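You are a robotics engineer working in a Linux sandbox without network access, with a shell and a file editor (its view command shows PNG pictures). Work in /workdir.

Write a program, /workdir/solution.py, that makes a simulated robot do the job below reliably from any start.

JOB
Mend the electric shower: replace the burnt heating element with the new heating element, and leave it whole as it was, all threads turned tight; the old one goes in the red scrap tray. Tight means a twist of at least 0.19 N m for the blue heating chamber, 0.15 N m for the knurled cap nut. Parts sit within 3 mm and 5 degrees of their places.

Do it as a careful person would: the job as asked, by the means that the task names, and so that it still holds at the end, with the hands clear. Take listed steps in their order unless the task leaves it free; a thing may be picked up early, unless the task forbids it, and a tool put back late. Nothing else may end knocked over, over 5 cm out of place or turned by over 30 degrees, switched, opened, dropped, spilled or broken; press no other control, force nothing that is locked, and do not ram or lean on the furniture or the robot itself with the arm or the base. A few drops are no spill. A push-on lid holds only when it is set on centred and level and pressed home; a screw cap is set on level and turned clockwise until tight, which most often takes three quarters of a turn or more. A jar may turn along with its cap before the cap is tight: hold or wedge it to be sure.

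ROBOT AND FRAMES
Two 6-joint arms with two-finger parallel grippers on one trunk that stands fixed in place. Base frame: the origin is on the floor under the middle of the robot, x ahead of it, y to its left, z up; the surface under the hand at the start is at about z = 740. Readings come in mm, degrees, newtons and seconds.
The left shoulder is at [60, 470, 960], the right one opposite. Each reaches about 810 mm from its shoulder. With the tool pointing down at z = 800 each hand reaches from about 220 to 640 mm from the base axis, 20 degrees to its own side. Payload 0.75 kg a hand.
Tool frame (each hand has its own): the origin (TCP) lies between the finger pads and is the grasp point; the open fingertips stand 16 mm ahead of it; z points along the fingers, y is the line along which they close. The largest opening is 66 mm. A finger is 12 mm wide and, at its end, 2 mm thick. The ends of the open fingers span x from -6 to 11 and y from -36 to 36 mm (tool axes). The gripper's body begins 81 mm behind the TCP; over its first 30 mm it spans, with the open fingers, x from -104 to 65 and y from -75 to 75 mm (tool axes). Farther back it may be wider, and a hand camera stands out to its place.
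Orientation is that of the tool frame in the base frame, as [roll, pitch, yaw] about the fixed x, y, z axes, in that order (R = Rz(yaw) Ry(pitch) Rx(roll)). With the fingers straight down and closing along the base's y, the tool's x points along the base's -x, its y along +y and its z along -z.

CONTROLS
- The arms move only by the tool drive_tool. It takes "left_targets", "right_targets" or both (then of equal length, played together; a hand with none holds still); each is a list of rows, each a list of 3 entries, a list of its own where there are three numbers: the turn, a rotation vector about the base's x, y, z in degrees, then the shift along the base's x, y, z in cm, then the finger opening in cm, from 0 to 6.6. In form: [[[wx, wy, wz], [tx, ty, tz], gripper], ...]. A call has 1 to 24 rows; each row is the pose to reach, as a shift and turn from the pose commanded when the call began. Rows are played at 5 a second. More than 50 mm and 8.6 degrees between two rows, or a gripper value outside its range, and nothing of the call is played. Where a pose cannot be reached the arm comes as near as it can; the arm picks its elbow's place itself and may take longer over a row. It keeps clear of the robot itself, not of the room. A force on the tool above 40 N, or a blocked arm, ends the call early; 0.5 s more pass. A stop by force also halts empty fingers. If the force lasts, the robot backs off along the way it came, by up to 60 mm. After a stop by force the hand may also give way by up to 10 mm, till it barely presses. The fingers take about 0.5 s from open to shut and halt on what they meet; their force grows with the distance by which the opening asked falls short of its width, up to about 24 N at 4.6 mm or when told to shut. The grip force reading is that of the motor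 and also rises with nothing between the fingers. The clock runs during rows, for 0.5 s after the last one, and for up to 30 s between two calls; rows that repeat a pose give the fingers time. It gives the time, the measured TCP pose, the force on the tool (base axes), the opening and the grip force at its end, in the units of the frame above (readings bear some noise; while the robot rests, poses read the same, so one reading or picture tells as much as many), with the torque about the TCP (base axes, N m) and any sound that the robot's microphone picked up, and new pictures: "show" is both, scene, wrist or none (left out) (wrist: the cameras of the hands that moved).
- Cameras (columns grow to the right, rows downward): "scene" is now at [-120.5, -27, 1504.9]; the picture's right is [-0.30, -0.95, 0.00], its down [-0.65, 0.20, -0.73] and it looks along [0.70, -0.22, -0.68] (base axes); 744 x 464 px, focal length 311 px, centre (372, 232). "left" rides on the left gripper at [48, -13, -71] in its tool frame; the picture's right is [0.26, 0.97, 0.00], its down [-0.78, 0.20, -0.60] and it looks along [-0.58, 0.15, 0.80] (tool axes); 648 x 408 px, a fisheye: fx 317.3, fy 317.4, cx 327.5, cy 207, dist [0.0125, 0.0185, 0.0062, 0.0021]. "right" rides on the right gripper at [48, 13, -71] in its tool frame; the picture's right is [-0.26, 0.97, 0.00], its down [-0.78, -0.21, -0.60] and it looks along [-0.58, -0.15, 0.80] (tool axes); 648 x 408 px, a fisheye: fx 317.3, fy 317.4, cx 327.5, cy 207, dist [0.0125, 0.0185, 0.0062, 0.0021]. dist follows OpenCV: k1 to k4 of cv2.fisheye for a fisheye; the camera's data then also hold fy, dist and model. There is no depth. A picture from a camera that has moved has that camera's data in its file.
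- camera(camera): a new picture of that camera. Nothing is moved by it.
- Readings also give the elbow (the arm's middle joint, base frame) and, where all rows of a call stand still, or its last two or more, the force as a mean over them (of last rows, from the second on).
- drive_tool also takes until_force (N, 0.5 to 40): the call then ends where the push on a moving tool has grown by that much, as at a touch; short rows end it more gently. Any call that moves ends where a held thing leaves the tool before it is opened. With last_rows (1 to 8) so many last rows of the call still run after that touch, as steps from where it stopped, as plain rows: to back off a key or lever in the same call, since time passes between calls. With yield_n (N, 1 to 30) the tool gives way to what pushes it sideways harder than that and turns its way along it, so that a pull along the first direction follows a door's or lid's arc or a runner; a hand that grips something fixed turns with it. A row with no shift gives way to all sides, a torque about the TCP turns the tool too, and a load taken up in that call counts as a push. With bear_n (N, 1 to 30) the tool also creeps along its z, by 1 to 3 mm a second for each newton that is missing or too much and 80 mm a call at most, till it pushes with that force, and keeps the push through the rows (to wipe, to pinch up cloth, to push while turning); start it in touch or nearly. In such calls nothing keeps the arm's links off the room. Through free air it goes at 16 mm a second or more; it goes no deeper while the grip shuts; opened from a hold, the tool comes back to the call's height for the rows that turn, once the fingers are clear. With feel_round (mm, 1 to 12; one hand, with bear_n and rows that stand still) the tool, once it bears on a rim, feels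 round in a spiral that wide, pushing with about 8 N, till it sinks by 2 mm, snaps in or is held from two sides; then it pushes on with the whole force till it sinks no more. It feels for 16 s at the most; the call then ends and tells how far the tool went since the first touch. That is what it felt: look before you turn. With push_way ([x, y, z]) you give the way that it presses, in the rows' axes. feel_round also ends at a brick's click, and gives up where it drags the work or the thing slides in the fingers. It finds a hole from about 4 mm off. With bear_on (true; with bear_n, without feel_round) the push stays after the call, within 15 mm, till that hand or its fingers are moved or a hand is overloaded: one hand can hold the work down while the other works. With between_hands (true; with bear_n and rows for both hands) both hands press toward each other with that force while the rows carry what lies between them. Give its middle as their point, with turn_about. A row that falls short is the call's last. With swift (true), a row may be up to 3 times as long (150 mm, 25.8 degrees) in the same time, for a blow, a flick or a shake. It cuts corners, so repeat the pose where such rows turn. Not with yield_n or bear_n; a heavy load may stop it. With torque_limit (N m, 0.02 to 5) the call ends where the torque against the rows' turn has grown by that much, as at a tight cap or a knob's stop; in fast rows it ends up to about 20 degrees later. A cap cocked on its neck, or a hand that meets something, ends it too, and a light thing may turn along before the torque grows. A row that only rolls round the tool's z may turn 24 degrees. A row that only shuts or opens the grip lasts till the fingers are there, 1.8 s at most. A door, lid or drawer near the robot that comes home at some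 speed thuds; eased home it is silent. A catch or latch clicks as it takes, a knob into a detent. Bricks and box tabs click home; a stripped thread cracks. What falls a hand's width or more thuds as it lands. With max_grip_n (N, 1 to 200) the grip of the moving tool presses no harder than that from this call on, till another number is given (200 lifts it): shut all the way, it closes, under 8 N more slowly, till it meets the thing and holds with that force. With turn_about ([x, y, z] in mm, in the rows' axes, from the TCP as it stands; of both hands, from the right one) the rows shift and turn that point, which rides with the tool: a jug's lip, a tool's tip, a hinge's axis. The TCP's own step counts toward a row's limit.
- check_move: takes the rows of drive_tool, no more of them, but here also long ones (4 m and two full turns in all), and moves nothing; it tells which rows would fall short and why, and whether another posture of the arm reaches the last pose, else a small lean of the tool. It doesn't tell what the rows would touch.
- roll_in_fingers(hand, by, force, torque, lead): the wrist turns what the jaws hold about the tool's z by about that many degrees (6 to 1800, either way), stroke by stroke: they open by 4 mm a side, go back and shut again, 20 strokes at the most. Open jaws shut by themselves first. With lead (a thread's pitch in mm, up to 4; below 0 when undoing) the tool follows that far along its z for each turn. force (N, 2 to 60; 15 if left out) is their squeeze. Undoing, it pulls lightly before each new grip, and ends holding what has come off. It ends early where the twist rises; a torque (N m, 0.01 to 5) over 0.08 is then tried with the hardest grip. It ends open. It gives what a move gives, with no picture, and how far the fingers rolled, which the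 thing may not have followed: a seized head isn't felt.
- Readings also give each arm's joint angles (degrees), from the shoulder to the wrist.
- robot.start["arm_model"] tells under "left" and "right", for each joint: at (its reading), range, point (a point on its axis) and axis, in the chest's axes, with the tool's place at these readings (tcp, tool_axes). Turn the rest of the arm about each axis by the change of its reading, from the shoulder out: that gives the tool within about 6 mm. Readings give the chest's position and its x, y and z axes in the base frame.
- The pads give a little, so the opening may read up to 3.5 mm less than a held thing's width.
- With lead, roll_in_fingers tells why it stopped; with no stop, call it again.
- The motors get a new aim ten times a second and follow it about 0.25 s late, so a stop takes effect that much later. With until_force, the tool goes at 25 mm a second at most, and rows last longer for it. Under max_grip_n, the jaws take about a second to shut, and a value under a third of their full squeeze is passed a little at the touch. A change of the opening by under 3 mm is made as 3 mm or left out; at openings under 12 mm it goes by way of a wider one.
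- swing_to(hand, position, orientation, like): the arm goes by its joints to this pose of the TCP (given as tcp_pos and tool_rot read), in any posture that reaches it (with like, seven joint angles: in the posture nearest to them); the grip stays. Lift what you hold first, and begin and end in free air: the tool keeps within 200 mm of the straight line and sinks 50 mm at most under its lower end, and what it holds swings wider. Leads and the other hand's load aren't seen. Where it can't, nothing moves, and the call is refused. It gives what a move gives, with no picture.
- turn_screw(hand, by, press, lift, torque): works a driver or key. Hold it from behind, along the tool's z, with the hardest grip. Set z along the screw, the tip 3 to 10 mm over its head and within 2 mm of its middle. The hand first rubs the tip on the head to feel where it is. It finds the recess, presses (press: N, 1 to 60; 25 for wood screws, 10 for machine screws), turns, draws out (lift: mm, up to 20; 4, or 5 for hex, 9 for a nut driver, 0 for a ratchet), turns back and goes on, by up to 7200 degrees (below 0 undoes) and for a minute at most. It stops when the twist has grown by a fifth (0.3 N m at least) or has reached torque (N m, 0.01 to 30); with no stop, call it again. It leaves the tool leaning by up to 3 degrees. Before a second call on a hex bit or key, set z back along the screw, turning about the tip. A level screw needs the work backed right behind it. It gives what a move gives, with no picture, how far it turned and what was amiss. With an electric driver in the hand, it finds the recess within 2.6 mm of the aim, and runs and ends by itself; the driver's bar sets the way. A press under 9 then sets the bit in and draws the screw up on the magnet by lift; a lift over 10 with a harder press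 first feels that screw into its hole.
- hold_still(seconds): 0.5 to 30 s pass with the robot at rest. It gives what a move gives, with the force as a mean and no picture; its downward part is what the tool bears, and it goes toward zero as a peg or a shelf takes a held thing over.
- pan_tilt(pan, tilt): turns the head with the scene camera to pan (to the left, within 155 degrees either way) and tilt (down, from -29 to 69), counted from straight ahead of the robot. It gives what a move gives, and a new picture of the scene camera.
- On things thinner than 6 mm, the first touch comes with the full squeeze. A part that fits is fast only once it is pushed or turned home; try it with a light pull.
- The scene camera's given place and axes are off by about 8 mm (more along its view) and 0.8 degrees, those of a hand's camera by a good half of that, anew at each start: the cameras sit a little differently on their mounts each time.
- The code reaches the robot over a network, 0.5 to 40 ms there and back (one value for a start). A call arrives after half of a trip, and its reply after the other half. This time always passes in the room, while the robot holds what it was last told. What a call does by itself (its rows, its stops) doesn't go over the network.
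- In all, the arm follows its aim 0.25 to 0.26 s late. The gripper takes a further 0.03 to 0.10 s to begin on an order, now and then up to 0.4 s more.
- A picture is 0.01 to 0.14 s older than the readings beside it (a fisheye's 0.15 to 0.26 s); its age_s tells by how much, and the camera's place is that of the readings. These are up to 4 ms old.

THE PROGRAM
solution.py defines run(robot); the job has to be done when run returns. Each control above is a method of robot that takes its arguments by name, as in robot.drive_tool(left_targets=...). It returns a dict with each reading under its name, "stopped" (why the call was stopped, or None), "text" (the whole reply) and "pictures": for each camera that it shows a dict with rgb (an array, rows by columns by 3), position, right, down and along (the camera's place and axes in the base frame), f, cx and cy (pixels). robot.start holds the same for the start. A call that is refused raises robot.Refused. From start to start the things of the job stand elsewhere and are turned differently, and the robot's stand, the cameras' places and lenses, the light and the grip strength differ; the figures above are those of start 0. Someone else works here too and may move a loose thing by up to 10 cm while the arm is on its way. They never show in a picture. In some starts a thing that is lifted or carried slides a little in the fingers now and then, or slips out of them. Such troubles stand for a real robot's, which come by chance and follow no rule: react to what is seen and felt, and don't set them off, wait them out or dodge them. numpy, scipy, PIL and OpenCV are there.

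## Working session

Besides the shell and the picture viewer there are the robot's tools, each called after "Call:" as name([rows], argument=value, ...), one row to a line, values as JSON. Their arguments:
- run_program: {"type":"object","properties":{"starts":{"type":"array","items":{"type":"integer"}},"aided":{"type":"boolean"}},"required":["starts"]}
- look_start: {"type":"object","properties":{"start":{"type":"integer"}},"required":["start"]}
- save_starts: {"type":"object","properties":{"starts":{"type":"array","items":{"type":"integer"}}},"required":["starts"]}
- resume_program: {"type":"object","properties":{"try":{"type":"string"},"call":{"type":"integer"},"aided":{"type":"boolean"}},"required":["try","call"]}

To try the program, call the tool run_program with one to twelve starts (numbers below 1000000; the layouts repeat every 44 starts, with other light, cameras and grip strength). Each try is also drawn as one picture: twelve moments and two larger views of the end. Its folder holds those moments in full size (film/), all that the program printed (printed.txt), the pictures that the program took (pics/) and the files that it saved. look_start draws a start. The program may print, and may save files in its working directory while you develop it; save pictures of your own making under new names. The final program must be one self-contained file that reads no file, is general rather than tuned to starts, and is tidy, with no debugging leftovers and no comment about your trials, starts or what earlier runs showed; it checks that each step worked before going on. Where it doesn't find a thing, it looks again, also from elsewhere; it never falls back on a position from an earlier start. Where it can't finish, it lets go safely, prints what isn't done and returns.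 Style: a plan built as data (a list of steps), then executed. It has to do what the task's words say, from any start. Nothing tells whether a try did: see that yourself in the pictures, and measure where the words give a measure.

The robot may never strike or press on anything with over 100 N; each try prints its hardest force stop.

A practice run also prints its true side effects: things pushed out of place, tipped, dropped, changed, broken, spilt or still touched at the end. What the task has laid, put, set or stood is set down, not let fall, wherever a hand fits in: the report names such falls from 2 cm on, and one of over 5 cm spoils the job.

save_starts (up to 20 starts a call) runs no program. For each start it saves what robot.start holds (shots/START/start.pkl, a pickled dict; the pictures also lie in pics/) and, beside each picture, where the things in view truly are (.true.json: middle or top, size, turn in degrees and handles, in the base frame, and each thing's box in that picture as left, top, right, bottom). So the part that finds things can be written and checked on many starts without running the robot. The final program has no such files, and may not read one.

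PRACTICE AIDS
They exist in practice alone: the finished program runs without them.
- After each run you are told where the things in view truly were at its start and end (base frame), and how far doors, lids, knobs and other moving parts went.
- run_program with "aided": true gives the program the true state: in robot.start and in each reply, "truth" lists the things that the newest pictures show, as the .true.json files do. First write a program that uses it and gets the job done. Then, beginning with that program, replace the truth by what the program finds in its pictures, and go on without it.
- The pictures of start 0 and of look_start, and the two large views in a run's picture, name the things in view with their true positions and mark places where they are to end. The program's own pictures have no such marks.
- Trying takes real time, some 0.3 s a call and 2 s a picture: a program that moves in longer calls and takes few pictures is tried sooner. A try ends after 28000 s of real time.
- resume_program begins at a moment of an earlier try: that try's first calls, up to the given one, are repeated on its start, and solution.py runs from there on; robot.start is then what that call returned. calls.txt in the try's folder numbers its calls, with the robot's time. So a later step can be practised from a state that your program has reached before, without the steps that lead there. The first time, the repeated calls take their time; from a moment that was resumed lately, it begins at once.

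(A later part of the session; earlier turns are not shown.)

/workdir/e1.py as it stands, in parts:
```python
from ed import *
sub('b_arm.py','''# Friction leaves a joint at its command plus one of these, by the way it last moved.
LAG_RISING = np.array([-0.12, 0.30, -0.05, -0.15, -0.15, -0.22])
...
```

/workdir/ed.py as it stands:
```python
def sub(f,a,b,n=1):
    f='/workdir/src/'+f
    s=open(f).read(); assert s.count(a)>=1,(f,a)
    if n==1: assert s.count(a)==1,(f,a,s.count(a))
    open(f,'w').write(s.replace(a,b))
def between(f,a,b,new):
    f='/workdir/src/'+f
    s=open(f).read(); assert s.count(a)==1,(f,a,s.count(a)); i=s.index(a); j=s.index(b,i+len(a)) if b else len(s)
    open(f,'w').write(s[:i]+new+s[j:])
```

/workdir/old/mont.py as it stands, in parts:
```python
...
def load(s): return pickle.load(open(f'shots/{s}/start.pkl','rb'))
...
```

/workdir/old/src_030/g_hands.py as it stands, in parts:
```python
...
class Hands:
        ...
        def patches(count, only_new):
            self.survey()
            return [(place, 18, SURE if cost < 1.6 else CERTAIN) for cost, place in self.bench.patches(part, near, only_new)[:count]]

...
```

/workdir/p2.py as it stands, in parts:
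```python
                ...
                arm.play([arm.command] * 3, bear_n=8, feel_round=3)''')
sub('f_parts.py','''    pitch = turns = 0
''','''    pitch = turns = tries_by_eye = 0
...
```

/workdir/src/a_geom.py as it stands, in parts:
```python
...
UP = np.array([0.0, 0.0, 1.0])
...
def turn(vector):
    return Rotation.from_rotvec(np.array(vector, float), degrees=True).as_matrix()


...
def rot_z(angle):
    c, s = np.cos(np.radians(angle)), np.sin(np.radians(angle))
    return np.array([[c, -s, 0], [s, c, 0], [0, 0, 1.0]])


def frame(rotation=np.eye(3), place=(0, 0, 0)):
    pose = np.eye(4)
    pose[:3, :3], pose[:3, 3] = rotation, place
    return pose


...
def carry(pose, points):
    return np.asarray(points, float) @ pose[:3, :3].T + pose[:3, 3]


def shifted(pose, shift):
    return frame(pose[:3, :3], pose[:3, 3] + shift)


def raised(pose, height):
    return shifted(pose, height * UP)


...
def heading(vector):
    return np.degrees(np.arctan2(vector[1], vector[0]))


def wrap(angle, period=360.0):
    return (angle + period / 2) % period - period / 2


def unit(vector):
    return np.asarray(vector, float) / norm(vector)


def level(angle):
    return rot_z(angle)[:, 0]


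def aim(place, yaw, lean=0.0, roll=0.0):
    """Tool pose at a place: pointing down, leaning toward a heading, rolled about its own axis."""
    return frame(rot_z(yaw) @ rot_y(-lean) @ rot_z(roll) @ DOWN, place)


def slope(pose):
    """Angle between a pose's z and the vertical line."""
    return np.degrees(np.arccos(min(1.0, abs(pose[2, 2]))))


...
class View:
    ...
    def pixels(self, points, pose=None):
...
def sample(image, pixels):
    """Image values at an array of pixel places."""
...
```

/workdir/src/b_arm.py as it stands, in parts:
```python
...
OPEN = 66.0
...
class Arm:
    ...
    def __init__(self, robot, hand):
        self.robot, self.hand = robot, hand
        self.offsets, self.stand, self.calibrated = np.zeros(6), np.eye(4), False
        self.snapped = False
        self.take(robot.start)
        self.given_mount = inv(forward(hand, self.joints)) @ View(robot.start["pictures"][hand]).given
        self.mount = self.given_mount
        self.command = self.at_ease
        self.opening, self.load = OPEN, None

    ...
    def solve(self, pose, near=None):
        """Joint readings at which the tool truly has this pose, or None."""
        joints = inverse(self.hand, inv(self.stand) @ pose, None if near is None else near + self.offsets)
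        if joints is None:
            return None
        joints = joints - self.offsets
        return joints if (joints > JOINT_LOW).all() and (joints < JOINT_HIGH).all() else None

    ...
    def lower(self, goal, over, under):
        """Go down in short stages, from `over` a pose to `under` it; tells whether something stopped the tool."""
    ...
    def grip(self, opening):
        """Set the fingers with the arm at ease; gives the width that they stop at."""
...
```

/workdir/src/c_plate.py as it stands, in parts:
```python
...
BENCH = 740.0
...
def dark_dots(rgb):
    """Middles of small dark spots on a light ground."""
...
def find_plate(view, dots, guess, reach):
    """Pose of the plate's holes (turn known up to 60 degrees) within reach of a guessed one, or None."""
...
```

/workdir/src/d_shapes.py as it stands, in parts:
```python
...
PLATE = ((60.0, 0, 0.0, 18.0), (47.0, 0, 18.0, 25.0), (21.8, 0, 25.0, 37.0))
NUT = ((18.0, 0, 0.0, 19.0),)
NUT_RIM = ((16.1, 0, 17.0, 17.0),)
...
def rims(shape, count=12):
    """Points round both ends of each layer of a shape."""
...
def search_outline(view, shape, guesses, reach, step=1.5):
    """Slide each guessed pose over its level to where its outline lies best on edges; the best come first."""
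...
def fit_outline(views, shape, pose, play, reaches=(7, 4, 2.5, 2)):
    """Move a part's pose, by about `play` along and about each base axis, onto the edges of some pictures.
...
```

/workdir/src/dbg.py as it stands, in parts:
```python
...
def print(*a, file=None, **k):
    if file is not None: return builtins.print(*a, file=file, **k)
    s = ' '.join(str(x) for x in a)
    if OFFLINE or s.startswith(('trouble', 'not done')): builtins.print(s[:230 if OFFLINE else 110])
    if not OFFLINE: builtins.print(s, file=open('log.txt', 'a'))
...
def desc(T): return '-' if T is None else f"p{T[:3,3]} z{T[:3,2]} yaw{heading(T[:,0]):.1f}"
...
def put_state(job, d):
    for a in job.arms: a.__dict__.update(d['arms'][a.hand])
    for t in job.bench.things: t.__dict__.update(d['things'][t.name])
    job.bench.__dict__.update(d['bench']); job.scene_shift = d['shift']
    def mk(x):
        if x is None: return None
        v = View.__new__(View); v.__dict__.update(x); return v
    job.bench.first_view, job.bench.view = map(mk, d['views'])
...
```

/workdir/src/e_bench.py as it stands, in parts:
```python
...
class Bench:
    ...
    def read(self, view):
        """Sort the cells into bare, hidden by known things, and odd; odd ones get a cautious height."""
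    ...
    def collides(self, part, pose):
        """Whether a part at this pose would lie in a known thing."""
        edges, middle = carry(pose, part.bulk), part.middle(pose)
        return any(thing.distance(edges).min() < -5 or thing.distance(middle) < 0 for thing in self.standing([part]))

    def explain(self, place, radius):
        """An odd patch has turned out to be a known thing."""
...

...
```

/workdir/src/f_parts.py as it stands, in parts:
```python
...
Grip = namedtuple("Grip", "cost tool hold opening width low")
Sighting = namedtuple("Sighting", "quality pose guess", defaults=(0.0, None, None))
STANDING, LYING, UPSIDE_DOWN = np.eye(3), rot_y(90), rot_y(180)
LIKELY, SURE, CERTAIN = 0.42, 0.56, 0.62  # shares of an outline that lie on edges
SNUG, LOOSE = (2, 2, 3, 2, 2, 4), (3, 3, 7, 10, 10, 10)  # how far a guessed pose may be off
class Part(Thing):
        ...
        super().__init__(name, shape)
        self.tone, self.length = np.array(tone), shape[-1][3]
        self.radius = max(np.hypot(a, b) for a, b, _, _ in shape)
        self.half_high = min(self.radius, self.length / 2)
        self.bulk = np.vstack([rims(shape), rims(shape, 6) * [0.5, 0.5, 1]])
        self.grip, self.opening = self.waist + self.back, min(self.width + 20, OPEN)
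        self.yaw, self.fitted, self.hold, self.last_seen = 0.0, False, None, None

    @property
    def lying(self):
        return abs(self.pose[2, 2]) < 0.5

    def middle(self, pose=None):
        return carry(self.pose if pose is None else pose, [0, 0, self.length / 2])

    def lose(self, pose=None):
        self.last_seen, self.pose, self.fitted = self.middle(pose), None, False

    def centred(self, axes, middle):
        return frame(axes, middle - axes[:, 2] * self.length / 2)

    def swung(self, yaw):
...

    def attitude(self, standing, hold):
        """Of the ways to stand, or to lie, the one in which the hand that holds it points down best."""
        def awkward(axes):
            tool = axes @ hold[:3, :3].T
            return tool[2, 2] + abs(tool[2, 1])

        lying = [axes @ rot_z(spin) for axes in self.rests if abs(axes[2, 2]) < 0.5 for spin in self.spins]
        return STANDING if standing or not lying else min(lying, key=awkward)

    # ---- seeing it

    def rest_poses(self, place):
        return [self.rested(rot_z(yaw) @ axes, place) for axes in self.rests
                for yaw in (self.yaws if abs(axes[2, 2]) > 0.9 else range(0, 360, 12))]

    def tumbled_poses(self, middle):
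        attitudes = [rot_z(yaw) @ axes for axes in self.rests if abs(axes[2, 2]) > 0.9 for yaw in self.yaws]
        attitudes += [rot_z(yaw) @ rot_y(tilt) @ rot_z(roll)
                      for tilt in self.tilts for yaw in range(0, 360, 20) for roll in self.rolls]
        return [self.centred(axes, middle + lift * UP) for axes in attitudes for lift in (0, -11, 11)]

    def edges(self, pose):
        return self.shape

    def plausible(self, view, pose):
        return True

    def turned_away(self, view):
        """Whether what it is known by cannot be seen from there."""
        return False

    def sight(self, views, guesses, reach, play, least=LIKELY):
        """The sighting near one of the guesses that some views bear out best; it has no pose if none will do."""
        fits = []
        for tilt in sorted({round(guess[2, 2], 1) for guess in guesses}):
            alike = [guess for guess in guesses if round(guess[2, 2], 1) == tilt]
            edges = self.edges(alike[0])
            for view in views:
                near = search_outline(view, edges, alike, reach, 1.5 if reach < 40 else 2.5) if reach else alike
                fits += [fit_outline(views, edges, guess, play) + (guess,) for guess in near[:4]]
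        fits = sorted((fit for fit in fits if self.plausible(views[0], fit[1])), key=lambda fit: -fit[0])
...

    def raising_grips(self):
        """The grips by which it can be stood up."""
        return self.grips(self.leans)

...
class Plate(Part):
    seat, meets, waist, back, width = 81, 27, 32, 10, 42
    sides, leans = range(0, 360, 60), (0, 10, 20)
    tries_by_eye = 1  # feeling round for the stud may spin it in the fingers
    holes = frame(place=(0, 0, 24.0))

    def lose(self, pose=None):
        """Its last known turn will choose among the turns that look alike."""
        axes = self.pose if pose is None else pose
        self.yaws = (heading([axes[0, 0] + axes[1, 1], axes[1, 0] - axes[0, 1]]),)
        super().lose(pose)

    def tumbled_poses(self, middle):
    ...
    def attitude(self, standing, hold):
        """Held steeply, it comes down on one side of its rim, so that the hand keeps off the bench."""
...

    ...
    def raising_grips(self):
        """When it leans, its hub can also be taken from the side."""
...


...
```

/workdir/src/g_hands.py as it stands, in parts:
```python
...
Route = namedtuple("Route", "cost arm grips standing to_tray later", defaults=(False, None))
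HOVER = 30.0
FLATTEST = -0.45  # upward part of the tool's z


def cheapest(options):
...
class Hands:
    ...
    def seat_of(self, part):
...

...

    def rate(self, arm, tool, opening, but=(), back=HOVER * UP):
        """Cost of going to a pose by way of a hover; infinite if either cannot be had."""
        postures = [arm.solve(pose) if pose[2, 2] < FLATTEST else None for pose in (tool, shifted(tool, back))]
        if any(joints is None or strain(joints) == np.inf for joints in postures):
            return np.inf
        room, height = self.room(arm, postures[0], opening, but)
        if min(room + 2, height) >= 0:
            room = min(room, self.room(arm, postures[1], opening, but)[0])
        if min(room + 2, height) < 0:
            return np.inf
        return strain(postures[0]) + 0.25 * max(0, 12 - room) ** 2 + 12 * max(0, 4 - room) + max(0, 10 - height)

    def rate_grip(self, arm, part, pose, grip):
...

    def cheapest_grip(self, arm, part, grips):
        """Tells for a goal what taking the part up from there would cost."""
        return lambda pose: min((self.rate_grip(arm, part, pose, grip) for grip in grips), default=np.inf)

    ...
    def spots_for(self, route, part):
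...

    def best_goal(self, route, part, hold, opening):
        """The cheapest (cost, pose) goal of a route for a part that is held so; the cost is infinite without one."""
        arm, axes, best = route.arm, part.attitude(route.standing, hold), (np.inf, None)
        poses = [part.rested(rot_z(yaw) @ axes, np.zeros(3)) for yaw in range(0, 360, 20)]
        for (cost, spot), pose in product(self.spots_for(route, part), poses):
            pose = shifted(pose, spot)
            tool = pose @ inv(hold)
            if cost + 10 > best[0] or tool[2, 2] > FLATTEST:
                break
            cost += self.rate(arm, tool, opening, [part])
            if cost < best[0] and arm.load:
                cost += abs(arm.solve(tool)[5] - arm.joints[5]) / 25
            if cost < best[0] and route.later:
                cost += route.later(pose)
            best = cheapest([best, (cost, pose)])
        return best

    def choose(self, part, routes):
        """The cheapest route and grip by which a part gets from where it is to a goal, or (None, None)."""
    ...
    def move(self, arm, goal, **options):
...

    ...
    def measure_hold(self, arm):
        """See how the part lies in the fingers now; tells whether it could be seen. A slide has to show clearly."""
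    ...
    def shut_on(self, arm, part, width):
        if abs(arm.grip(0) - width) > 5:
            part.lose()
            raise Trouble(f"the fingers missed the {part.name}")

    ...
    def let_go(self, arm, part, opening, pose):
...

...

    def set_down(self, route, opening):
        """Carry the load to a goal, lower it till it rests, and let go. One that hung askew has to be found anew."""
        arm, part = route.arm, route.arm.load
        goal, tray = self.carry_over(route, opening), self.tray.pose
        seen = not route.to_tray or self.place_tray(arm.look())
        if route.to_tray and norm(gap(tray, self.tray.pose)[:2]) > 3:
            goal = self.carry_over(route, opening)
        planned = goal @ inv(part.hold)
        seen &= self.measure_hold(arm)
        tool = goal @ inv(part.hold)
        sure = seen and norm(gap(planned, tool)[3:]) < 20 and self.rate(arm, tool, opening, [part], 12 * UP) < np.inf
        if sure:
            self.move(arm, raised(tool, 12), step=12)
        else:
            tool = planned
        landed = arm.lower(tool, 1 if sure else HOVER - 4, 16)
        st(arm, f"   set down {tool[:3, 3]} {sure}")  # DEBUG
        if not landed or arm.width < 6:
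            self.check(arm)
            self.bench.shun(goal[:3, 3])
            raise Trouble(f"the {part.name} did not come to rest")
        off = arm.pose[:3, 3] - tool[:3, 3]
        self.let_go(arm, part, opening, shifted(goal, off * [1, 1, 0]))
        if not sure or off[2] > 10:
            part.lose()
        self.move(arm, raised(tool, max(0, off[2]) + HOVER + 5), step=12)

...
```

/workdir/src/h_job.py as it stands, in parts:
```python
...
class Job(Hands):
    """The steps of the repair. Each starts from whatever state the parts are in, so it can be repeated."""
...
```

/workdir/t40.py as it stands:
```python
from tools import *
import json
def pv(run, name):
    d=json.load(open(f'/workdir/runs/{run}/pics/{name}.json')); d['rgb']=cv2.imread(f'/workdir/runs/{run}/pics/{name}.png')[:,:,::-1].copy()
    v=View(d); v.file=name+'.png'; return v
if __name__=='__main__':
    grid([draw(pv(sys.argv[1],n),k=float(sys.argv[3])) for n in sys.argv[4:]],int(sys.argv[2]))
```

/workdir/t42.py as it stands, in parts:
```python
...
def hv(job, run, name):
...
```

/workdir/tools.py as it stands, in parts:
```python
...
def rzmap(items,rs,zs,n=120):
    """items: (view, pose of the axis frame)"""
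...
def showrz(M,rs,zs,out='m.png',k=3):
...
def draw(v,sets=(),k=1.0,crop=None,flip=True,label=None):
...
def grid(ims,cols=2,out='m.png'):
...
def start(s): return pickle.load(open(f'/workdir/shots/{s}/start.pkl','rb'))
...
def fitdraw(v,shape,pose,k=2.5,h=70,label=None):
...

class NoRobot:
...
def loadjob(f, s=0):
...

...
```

```bash
cd /workdir; for r in 65076 68121; do ls runs/046_start$r/pics | grep png | sort -n | tr '\n' ' ' | cut -c1-1500; echo; done; python3 - <<'E'
import cv2,numpy as np
a=[cv2.imread(f'/workdir/runs/046_start{r}/film.png')[600:1000,:640] for r in (65076,68121)]
cv2.imwrite('/workdir/m.png',np.hstack([cv2.resize(x,None,fx=1.5,fy=1.5,interpolation=cv2.INTER_CUBIC) for x in a]))
E
```

```text
000_left.png 000_right.png 000_scene.png 004_scene.png 009_left.png 014_left.png 017_left.png 021_left.png 024_left.png 028_left.png 031_left.png 034_scene.png 039_right.png 042_right.png 047_right.png 050_right.png 054_right.png 059_right.png 063_right.png 066_scene.png 072_left.png 079_right.png 093_right.png 105_left.png 120_left.png 172_left.png 183_left.png 191_left.png 228_left.png 238_left.png 241_left.png 244_left.png 253_left.png 256_left.png 265_left.png 270_left.png 283_left.png 303_left.png 308_left.png 315_left.png 343_left.png 348_left.png 361_scene.png 366_left.png 371_left.png 373_scene.png 377_left.png 381_left.png 385_left.png 389_left.png 393_left.png 397_left.png 400_left.png 403_left.png 409_right.png 412_right.png 415_right.png 419_right.png 422_scene.png 426_left.png 429_left.png 432_left.png 435_left.png 440_left.png 445_right.png 449_right.png 456_left.png 459_left.png 463_left.png 466_left.png 469_left.png 472_left.png 476_left.png 480_left.png 483_left.png 486_left.png 489_left.png 492_left.png 495_left.png 499_left.png 506_right.png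 510_right.png 512_scene.png 516_left.png 520_left.png 524_right.png 528_right.png 533_scene.png 537_left.png 541_left.png 543_scene.png 547_left.png 551_left.png 556_left.png 559_left.png 563_left.png 567_left.png 570_left.png 573_left.png 578_right.png 581_right.png 584_right.png 587_right.png 589_scene.png 593_left.png 597_left.png 600_left.png 603_left.png 607_left.png 614_right.png 618_right.png 624_left.png 628_lef

000_left.png 000_right.png 000_scene.png 004_scene.png 009_left.png 013_left.png 016_left.png 020_left.png 023_left.png 028_left.png 032_left.png 034_scene.png 038_right.png 042_right.png 046_right.png 050_right.png 054_right.png 057_right.png 062_right.png 065_scene.png 070_left.png 077_right.png 096_scene.png 102_left.png 111_right.png 124_right.png 188_left.png 197_left.png 216_scene.png 220_left.png 225_left.png 229_scene.png 232_left.png 236_left.png 241_left.png 244_left.png 247_left.png 254_left.png 257_left.png 260_left.png 268_right.png 271_right.png 277_left.png 281_left.png 286_left.png 289_left.png 294_scene.png 297_left.png 300_left.png 303_left.png 307_left.png 311_left.png 314_left.png 318_left.png 323_left.png 329_right.png 332_right.png 335_right.png 341_right.png 348_left.png 353_left.png 359_left.png 363_left.png 367_left.png 372_left.png 376_left.png 379_left.png 382_left.png 387_left.png 391_scene.png 395_left.png 399_left.png 403_left.png 407_left.png 414_scene.png 418_left.png 422_left.png 425_scene.png 429_left.png 434_left.png 438_left.png 441_left.png 444_left.png 448_left.png 451_left.png 454_left.png 459_right.png 462_right.png 469_left.png 472_left.png 477_left.png 480_left.png 484_scene.png 488_left.png 491_left.png 494_left.png 497_left.png 500_left.png 503_left.png 506_left.png 511_left.png 517_right.png 520_right.png 523_right.png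 527_right.png 534_left.png 538_left.png 542_left.png 545_left.png 549_left.png 553_left.png 558_left.png 561_left.
```

View /workdir/m.png

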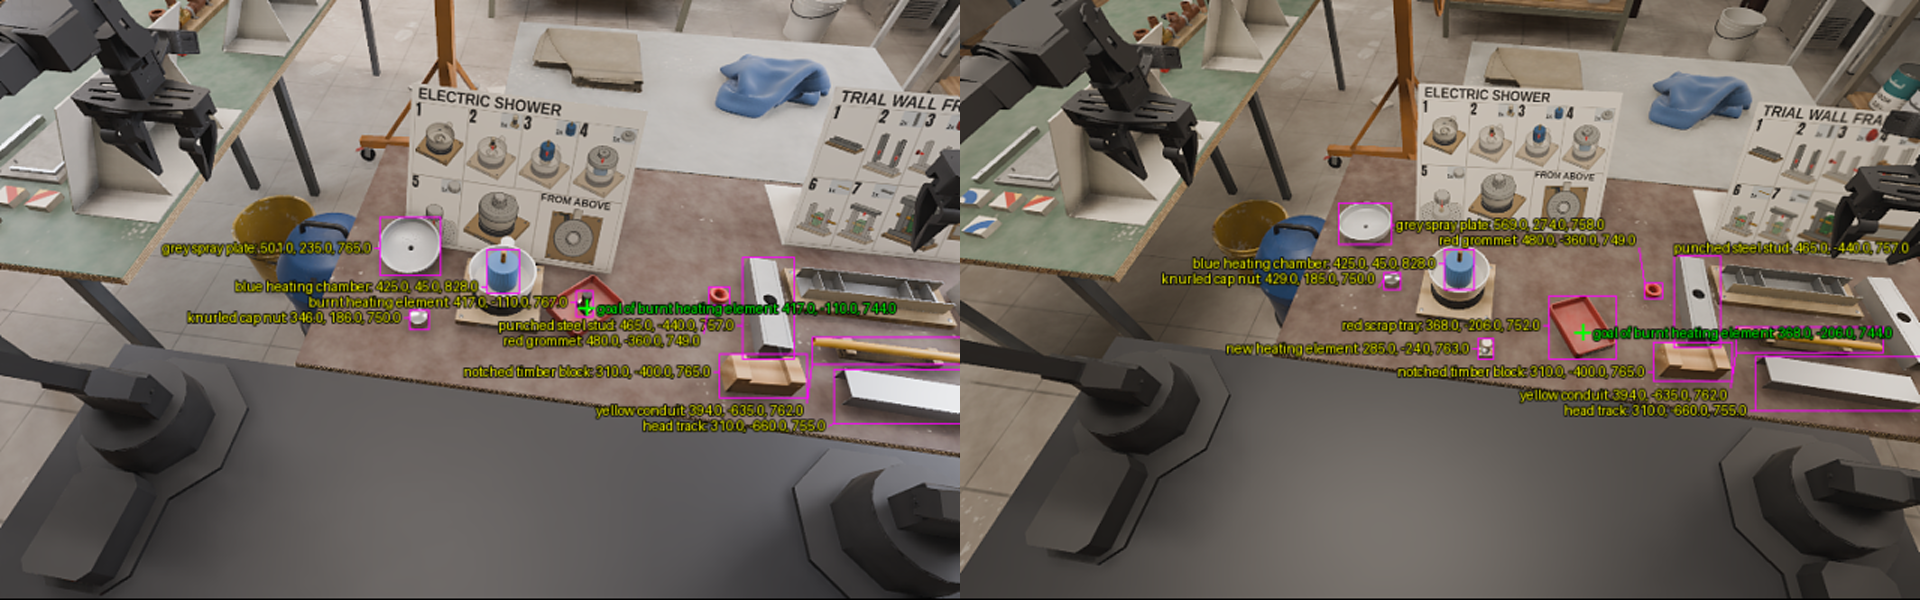

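Call:
save_starts(starts=[65076,68121])

```text
shots/65076: start.pkl, pics/000_scene.true.json, pics/000_right.true.json, pics/000_left.true.json
shots/68121: start.pkl, pics/000_scene.true.json, pics/000_right.true.json, pics/000_left.true.json
```

```bash
cd /workdir && (python3 t42.py 046_start65076 | tail -1 &  python3 t42.py 046_start68121 | tail -1; wait) && python3 - <<'E'
from t40 import *
grid([draw(pv('046_start65076',n),k=1) for n in ('366_left','371_left')]+[draw(pv('046_start68121',n),k=1) for n in ('220_left','225_left')],2)
E
grep -n "camera" runs/046_start65076/calls.txt | sed -n '38,46p'; grep -n "camera" runs/046_start68121/calls.txt | sed -n '24,30p'; grep -n "width [<>] 6" src/*.py
```

```text
p[428.34  50.02 740.  ] z[-0.  0.  1.] yaw-0.0
p[428.44  51.59 740.  ] z[-0.  0.  1.] yaw-0.3
308:308 500.7 s camera
320:320 520.0 s camera
325:325 531.4 s camera
330:330 540.6 s camera
332:332 545.1 s camera
336:336 555.2 s camera
340:340 563.8 s camera
344:344 571.8 s camera
347:347 576.6 s camera
166:166 292.7 s camera
184:184 316.9 s camera
188:188 324.5 s camera
193:193 333.4 s camera
196:196 339.0 s camera
199:199 345.6 s camera
203:203 353.6 s camera
src/g_hands.py:165:        if part and arm.width < 6:
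src/g_hands.py:436:        if not landed or arm.width < 6:
src/g_hands.py:457:        if arm.load and arm.width > 6:
src/g_hands.py:462:        if arm.load and arm.width > 6:
src/h_job.py:136:        if arm.width < 6:
src/h_job.py:240:            return arm.snapped or (arm.pose @ part.hold)[2, 3] < seat[2, 3] + threaded + 3.5 and arm.width > 6
```

View /workdir/m.png

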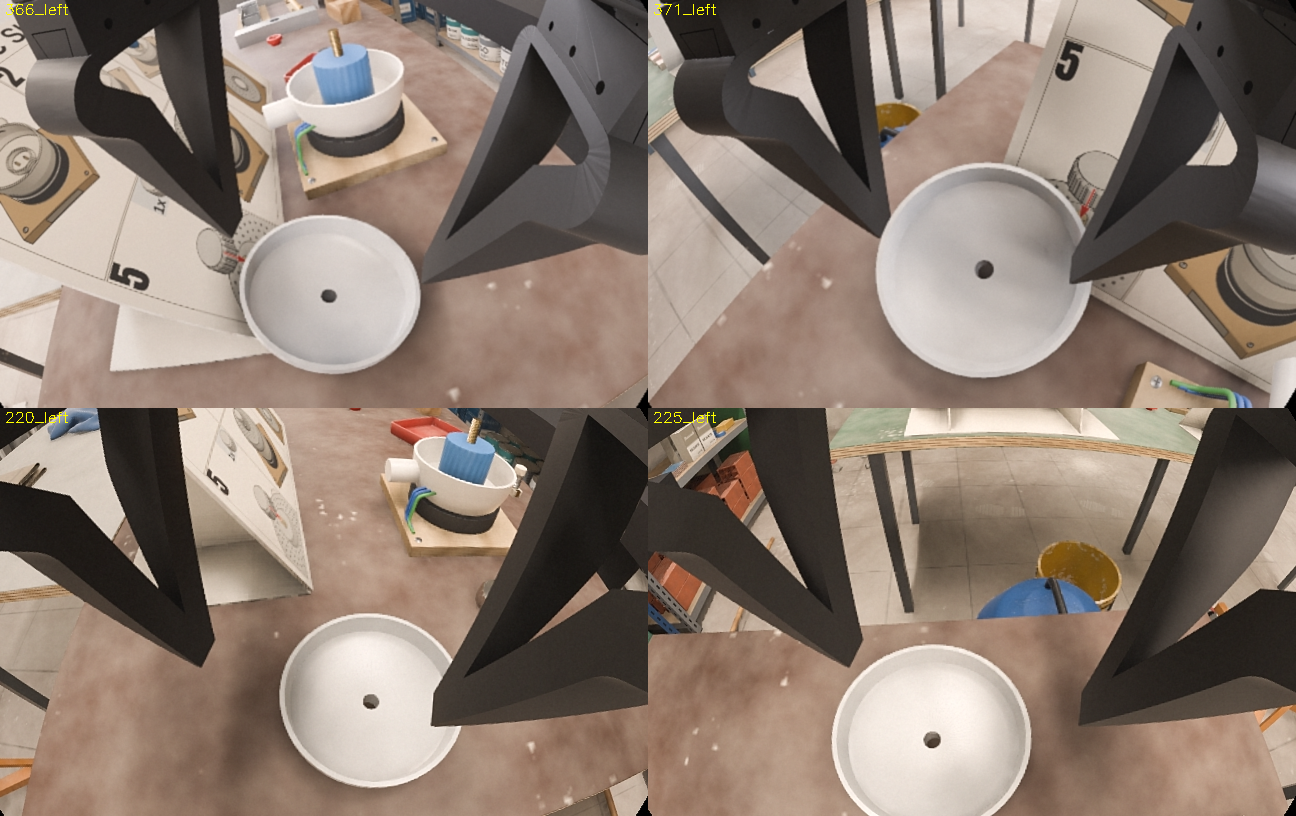

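```bash
cd /workdir && cat > t52.py <<'E'
from t42 import *
run='046_start68121'; job=loadjob(f'runs/{run}/rebuilt.pkl',68121)
vs=[hv(job,run,n) for n in ('220_left','225_left')]
RIM=((60.,0,0.,0.),)
g=search_outline(vs[0],RIM,[frame(UPSIDE_DOWN,(572,279,777))],25)[0]
q,P=fit_outline(vs,RIM,g,[3,3,3,2,2,0]); print(q,desc(P))
rs=np.arange(0.5,64,0.25); zs=np.arange(-4,40,0.25)
showrz(rzmap([(v,P) for v in vs],rs,zs),rs,zs)
E
python3 t52.py; grep -n "" runs/046_start65076/calls.txt | sed -n '312,322p' | tr '\n' ';'; echo; grep -n "" runs/046_start68121/calls.txt | sed -n '176,186p'| tr '\n' ';'
```

```text
1.0 p[569.7  280.46 777.82] z[-0.01 -0.01 -1.  ] yaw180.0
(r6.5 z21.0 0.060) (r6.5 z20.8 0.060) (r6.5 z20.5 0.060) (r6.5 z20.2 0.060) (r6.5 z20.0 0.060) (r6.5 z19.8 0.060) (r6.5 z19.5 0.060) (r6.2 z21.8 0.060) (r6.2 z21.5 0.060) (r6.2 z21.2 0.060) (r6.2 z21.0 0.060) (r6.2 z20.8 0.060) (r
312:312 506.5 s drive_tool;313:313 508.2 s drive_tool;314:314 512.4 s drive_tool;315:315 513.2 s drive_tool;316:316 513.9 s drive_tool;317:317 515.0 s drive_tool;318:318 516.4 s drive_tool;319:319 519.9 s drive_tool;320:320 520.0 s camera;321:321 526.3 s drive_tool;322:322 529.2 s drive_tool;
176:176 305.6 s drive_tool;177:177 307.3 s drive_tool;178:178 309.9 s drive_tool;179:179 310.7 s drive_tool;180:180 311.4 s drive_tool;181:181 312.3 s drive_tool;182:182 313.7 s drive_tool;183:183 316.8 s drive_tool;184:184 316.9 s camera;185:185 322.8 s drive_tool;186:186 323.7 s drive_tool;
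```

View /workdir/m.png

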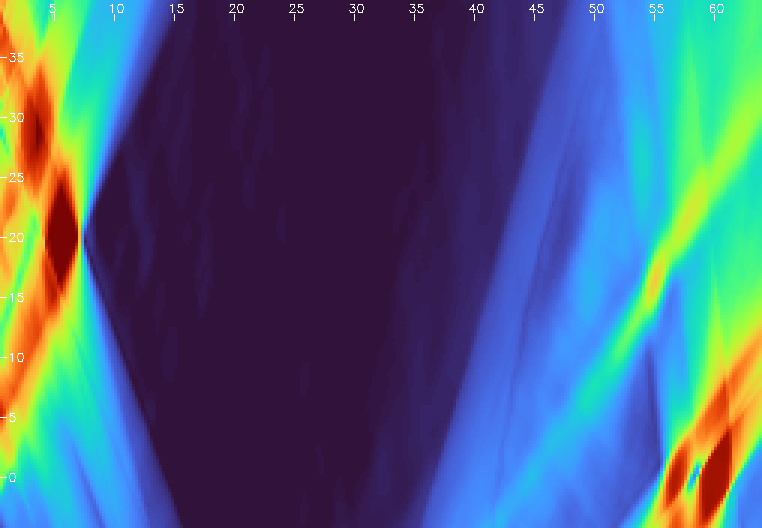

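```bash
cd /workdir && cat > p3.py <<'E'
from ed import *
sub('d_shapes.py','''NUT = ((18.0''','''PLATE_INSIDE = ((60.0, 0, 0.0, 0.0), (57.0, 0, 0.0, 0.0), (5.7, 0, 20.0, 20.0))
NUT = ((18.0''')
sub('b_arm.py','''self.opening, self.load = OPEN, None''','''self.opening, self.load, self.slack_grip = OPEN, None, 6.0''')
sub('b_arm.py','''    @property
    def at_ease(self):''','''    @property
    def empty(self):
        return self.width < self.slack_grip

    @property
    def at_ease(self):''')
sub('f_parts.py','''    # ---- seeing it
''','''    def on_edge(self, pose):
        """Whether it will tip over when it is let go at this pose."""
        return False

    def settled(self, pose):
        """Where it ends when it is let go at this pose."""
        return pose

    # ---- seeing it
''')
between('f_parts.py','''    holes = frame(place=(0, 0, 24.0))''','''    def lose(self, pose=None):
        """Its last''','''    rests, holes = (STANDING, UPSIDE_DOWN), frame(place=(0, 0, 24.0))

''')
between('f_parts.py','''    def tumbled_poses(self, middle):
        tips =''','''    def raising_grips(self):
        """When it leans''','''    def attitude(self, standing, hold):
        """Held steeply, it comes down on one side of its rim, so that the hand keeps off the bench.

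        Held from inside, it is stood on its edge, leaning far enough to tip onto its foot."""
        return turn((59 if hold[2, 2] > 0 else max(0, slope(hold) - 60)) * level(heading(hold[2]) + 90))

    def on_edge(self, pose):
        return 0 < pose[2, 2] < 0.7

    def rested(self, axes, place):
        """On its edge, it stands so that it will come down over the place."""
        return super().rested(axes, place + self.on_edge(axes) * axes[:, 2] * [55, 55, 0])

    def settled(self, pose):
        return frame(place=np.r_[self.middle(pose)[:2] - 55 * pose[:2, 2], BENCH]) if self.on_edge(pose) else pose

    def tumbled_poses(self, middle):
        tips = [STANDING] + [turn(tilt * level(way)) for tilt in (20, 40, 60) for way in range(0, 360, 20)]
        overturned = [turn(tilt * level(way)) @ UPSIDE_DOWN for tilt in (10, 24) for way in range(0, 360, 45)]
        return ([self.centred(tip @ rot_z(self.yaws[0]), middle + lift * UP) for tip in tips for lift in (0, 22)]
                + [self.centred(axes, middle) for axes in overturned])

    def edges(self, pose):
        return PLATE_INSIDE

    def plausible(self, view, pose):
        """Seen from inside, it has a dark hole in a light floor."""
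        rings = (view.pixels(carry(pose, rims([(radius, 0, 20, 20)]))) for radius in (3, 15))
        hole, floor = (np.median(sample(view.tones, ring)[:, 0]) for ring in rings)
        return view.arm.load is self or hole < floor - 0.25

    def turned_away(self, view):
        return self.pose[2, 2] > -0.7 and unit(view.pose[:3, 3] - self.middle()) @ self.pose[:3, 2] < 0.7

    def sight(self, views, guesses, reach, play, least=LIKELY):
        """The plate is known by its holes, which repeat every 60 degrees, or from inside by its rim."""
        pinched = views[0].arm.load is self and self.hold[2, 2] > 0
        outside = [guess for guess in guesses if guess[2, 2] > -0.7 and not pinched]
        inside = [guess for guess in guesses if guess[2, 2] <= -0.7 or pinched]
        for view in views:
            dots = dark_dots(view.rgb)
            for guess in outside:
                holes = find_plate(view, dots, guess @ self.holes, reach + 10)
                if holes is not None:
                    yaw = heading(holes[:3, :3].T @ guess[:3, 0])
                    pose = holes @ frame(rot_z(yaw - wrap(yaw, 60))) @ inv(self.holes)
                    print("   sight", self.name, desc(pose))  # DEBUG
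                    return Sighting(1.0, pose, guess)
        return super().sight(views, inside, reach + 10, play, max(least, SURE))

    def sight_at_rest(self, view, guesses, reach, tilt, least=LIKELY):
        """It shows a tilt well enough to keep it."""
        pose = self.sight([view], guesses, reach, LOOSE, least).pose
        return frame(rot_z(heading(pose[:, 0])), pose[:3, 3]) if pose is not None and pose[2, 2] > 0.9986 else pose

    def flat_grips(self):
        """When it is upside down: along its wall, one finger inside, with the camera on top."""
        tools = [(2 * (50 - lean), frame(UPSIDE_DOWN) @ aim(rot_z(yaw) @ [-4, side * 57.5, 0], yaw, lean, 180))
                 for lean in (50, 45) for side in (-1, 1) for yaw in range(0, 360, 15) if self.pose[2, 2] < -0.7]
        return [Grip(cost, tool, inv(tool), 28.0, 3, False) for cost, tool in tools]

''')
sub('g_hands.py','''FLATTEST = -0.45  # upward part of the tool's z
''','''FLATTEST = -0.45  # upward part of the tool's z
DRAW_OUT = 88.0  # takes the fingers from under a part that tips over
''')
sub('g_hands.py','''but=(), back=HOVER * UP):''','''but=(), back=HOVER * UP, flattest=FLATTEST):''')
sub('g_hands.py','''if pose[2, 2] < FLATTEST else None''','''if pose[2, 2] < flattest else None''')
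sub('g_hands.py','''self.rate_grip(arm, part, pose, grip) for grip in grips), default''','''self.rate_grip(arm, part, part.settled(pose), grip) for grip in grips), default''')
sub('g_hands.py','''        for (cost, spot), pose in product(self.spots_for(route, part), poses):
            pose = shifted(pose, spot)
            tool = pose @ inv(hold)
            if cost + 10 > best[0] or tool[2, 2] > FLATTEST:
                break
            cost += self.rate(arm, tool, opening, [part])
''','''        flattest = -0.2 if part.on_edge(axes) else FLATTEST
        for (cost, spot), pose in product(self.spots_for(route, part), poses):
            pose = shifted(pose, spot)
            tool = pose @ inv(hold)
            if cost + 10 > best[0] or tool[2, 2] > flattest:
                break
            back = -DRAW_OUT * level(heading(pose[:, 2])) if part.on_edge(axes) else HOVER * UP
            cost += self.rate(arm, tool, opening, [part], back, flattest)
''')
sub('g_hands.py','if part and arm.width < 6:','if part and arm.empty:')
sub('g_hands.py','if not landed or arm.width < 6:','if not landed or arm.empty:')
sub('g_hands.py','if arm.load and arm.width > 6:','if arm.load and not arm.empty:',2)
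sub('h_job.py','        if arm.width < 6:','        if arm.empty:')
sub('h_job.py','+ 3.5 and arm.width > 6','+ 3.5 and not arm.empty')
sub('g_hands.py','''        if abs(arm.grip(0) - width) > 5:
''','''        arm.slack_grip = min(6.0, width - 5)
        if abs(arm.grip(0) - width) > 5:
''')
sub('g_hands.py','''    def set_down(self, route, opening):''','''    def tip_over(self, arm, goal, opening):
        """Stand the load on its edge, and draw the fingers out from under it so that it sinks onto its foot."""
        part, back = arm.load, -DRAW_OUT * level(heading(goal[:, 2]))
        tool = goal @ inv(part.hold)
        self.measure_hold(arm)
        arm.lower(raised(tool, BENCH - carry(tool @ part.hold, part.bulk)[:, 2].min()), HOVER - 10, 4)
        st(arm, f"   on edge {tool[:3, 3]} {desc(arm.pose @ part.hold)}")  # DEBUG
        self.let_go(arm, part, opening, part.settled(goal))
        part.lose()
        self.move(arm, shifted(arm.pose, back + 3 * UP), step=6, until_force=15)
        self.move(arm, raised(arm.pose, HOVER), step=12)

    def set_down(self, route, opening):''')
sub('g_hands.py','''        seen = not route.to_tray or''','''        if part.on_edge(goal):
            self.tip_over(arm, goal, opening)
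            return
        seen = not route.to_tray or''')
sub('b_arm.py','self.slack_grip','self.least_width',2)
sub('g_hands.py','arm.slack_grip','arm.least_width')
E
python3 p3.py && python3 final.py && cat > hud.py <<'E'
def setup(job, s):
    put_state(job, pickle.load(open(f'/workdir/runs/046_start{s}/rebuilt.pkl', 'rb')))
    o = (job.base.pose[:3, 3] - [425, 45, 740]) * [1, 1, 0]
    def at(part, x, y, z, yaw=0): part.pose, part.fitted = frame(rot_z(yaw), o + [x, y, z]), False
    if s == 68121:
        at(job.nut, 429, 185, 740); at(job.new, 285, -24, 740, 8); job.plate.lose(frame(place=(470, 150, 850.)))
        return 5
    at(job.nut, 346, 186, 740); at(job.burnt, 417, -110, 744)
    job.new.pose, job.new.fitted = job.seat_of(job.new), True
    job.plate.lose(frame(place=(450, 130, 850.)))
    return 11
E
cat > t53.py <<'E'
from t42 import *
exec(open('hud.py').read())
s=int(sys.argv[1]); run=f'046_start{s}'; job=Job(NoRobot(start(s))); setup(job,s)
sc,a,b={65076:('361_scene','366_left','371_left'),68121:('216_scene','220_left','225_left')}[s]
v=pv(run,sc); v.pose=shifted(v.given,job.scene_shift); job.bench.read(v)
part=job.plate; place=job.bench.patches(part,part.last_seen,True)[0][1]
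vs=[hv(job,run,n) for n in (a,b)]
t0=time.time()
p=part.sight_at_rest(vs[0],part.rest_poses(place),18,1,SURE); print('one',desc(p),time.time()-t0)
p2=part.sight(vs,part.rest_poses(place)+part.tumbled_poses(place+23.5*UP),40,LOOSE,SURE).pose; print('two',desc(p2),time.time()-t0)
part.pose=p if p is not None else p2; print('middle',part.middle(),job.bench.collides(part,part.pose))
grid([fitdraw(x,PLATE_INSIDE,part.pose,1.5,140) for x in vs],2,f'm{s}.png')
job.bench.explain(part.middle(),76)
left,right=job.arms
to_raise=job.cheapest_grip(left,part,part.raising_grips()); flat=part.flat_grips()
for arm in job.arms:
    c=sorted((job.rate_grip(arm,part,part.pose,g),i) for i,g in enumerate(flat)); print(arm.hand,[(round(x,1),i) for x,i in c[:6]])
    r=Route(0,arm,flat,False,later=to_raise); route,g=job.choose(part,[r]); print(time.time()-t0)
    if g is not None:
        cost,goal=job.best_goal(r,part,g.hold,g.opening); T=goal@inv(g.hold); print(cost,desc(goal),desc(T),arm.solve(T),arm.solve(part.pose@g.tool),desc(part.settled(goal)))
E
(timeout 300 python3 t53.py 65076 > o1.txt 2>&1 & timeout 300 python3 t53.py 68121 > o2.txt 2>&1; wait); cut -c1-260 o1.txt o2.txt
```

```text
unused ['_', 'run']
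undefined []
  local unused in on_edge {'pose'}
  local unused in edges {'pose'}
  local unused in plausible {'view', 'pose'}
  local unused in turned_away {'view'}
  local unused in attitude {'standing'}
  local unused in edges {'pose'}
  local unused in sight_at_rest {'tilt'}
2097 lines; over 120: 0 longest 120
patches [(array([518., 248.]), 1.67, array([-0.01, -0.02, -0.05])), (array([826., 258.]), 5.25, array([-0.46, -0.57, -0.73])), (array([726., 838.]), 5.49, array([-0.44, -0.47, -0.51]))]
   sight spray plate [(0.36, -1.0)] p[501.39 240.57 776.54] z[ 0.06 -0.06 -1.  ] yaw-179.9
one - 0.12052655220031738
   sight spray plate [(0.78, -0.94), (0.78, -0.94), (0.78, -0.95), (0.78, -0.94), (0.77, -0.94)] p[494.68 241.94 781.93] z[ 0.33  0.03 -0.94] yaw-180.0
two p[494.68 241.94 781.93] z[ 0.33  0.03 -0.94] yaw-180.0 2.939560890197754
middle [500.73 242.56 764.46] False
left [(np.float64(87.6), 13), (np.float64(97.5), 61), (np.float64(inf), 0), (np.float64(inf), 1), (np.float64(inf), 2), (np.float64(inf), 3)]
   choose spray plate 105.4 ('left', 0, 'p[483.62 298.48 780.11] z[-0.49 -0.18 -0.86] yaw-167.0', 28.0)
3.8654041290283203
17.82245490797841 p[421.22 316.36 790.99] z[0.36 0.78 0.52] yaw92.5 p[368.24 338.79 794.42] z[ 0.4   0.86 -0.33] yaw-115.0 [ 52.93  44.3  110.85 -54.6   82.79 156.44] [14.66 52.39 66.13 19.72 87.07 22.28] p[408. 288. 740.] z[0. 0.
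right [(np.float64(inf), 0), (np.float64(inf), 1), (np.float64(inf), 2), (np.float64(inf), 3), (np.float64(inf), 4), (np.float64(inf), 5)]
   choose spray plate inf None
4.415859699249268
patches [(array([620., 300.]), 1.45, array([-0.03, -0.03, -0.04])), (array([726., 836.]), 5.3, array([-0.2 , -0.23, -0.32]))]
   sight spray plate [(0.44, -0.99)] p[571.98 283.65 781.14] z[ 0.08 -0.06 -0.99] yaw-179.9
one - 0.1615900993347168
   sight spray plate [(0.98, -1.0), (0.97, -1.0), (0.73, -1.0), (0.57, -0.98), (0.52, -0.98)] p[569.46 280.32 777.63] z[ 0. -0. -1.] yaw179.4
two p[569.46 280.32 777.63] z[ 0. -0. -1.] yaw179.4 2.7402184009552
middle [569.49 280.29 759.13] False
left [(np.float64(10.5), 26), (np.float64(19.2), 78), (np.float64(21.9), 77), (np.float64(31.7), 50), (np.float64(33.2), 29), (np.float64(38.7), 27)]
   choose spray plate 32.3 ('left', 0, 'p[537.75 328.45 777.5 ] z[ 0.67  0.37 -0.64] yaw29.6', 28.0)
4.180321455001831
21.843260101017663 p[380.11 311.97 790.99] z[0.55 0.66 0.52] yaw-81.7 p[422.83 273.43 794.42] z[ 0.61  0.72 -0.33] yaw-130.0 [ 54.71  47.89 101.08 -65.83  80.54 152.46] [ 32.16  39.42 106.25 -82.9   41.96 -44.24] p[360. 288. 740.]
right [(np.float64(inf), 0), (np.float64(inf), 1), (np.float64(inf), 2), (np.float64(inf), 3), (np.float64(inf), 4), (np.float64(inf), 5)]
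   choose spray plate inf None
4.46869421005249
```

```bash
cd /workdir && cat mk.sh && cat hud.py && cat h10129.py && ls src && wc -l solution.py
```

```text
#!/bin/bash
# mk.sh [state file to resume from]
cat src/[a-z]_*.py src/dbg.py > solution.py
[ -n "$1" ] && echo "RESUME = '/workdir/$1'" >> solution.py
python3 -c "import ast;ast.parse(open('solution.py').read())"
def setup(job, s):
    put_state(job, pickle.load(open(f'/workdir/runs/046_start{s}/rebuilt.pkl', 'rb')))
    o = (job.base.pose[:3, 3] - [425, 45, 740]) * [1, 1, 0]
    def at(part, x, y, z, yaw=0): part.pose, part.fitted = frame(rot_z(yaw), o + [x, y, z]), False
    if s == 68121:
        at(job.nut, 429, 185, 740); at(job.new, 285, -24, 740, 8); job.plate.lose(frame(place=(470, 150, 850.)))
        return 5
    at(job.nut, 346, 186, 740); at(job.burnt, 417, -110, 744)
    job.new.pose, job.new.fitted = job.seat_of(job.new), True
    job.plate.lose(frame(place=(450, 130, 850.)))
    return 11
def resume(job, robot):
    put_state(job, pickle.load(open('/workdir/runs/035_start10129/rebuilt.pkl', 'rb')))
    for a in job.arms: a.take(robot.start); a.command = a.at_ease; a.opening = min(a.width, 66.0)
    job.burnt.fitted = False; job.burnt.pose = frame(rot_z(-91), (363, -198, 744.))
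    job.new.pose = job.seat_of(job.new); job.new.fitted = True
    job.nut.lose(frame(place=(400, 200, 800.)))
    return 12
a_geom.py
b_arm.py
c_plate.py
d_shapes.py
dbg.py
e_bench.py
f_parts.py
g_hands.py
h_job.py
2096 solution.py
```

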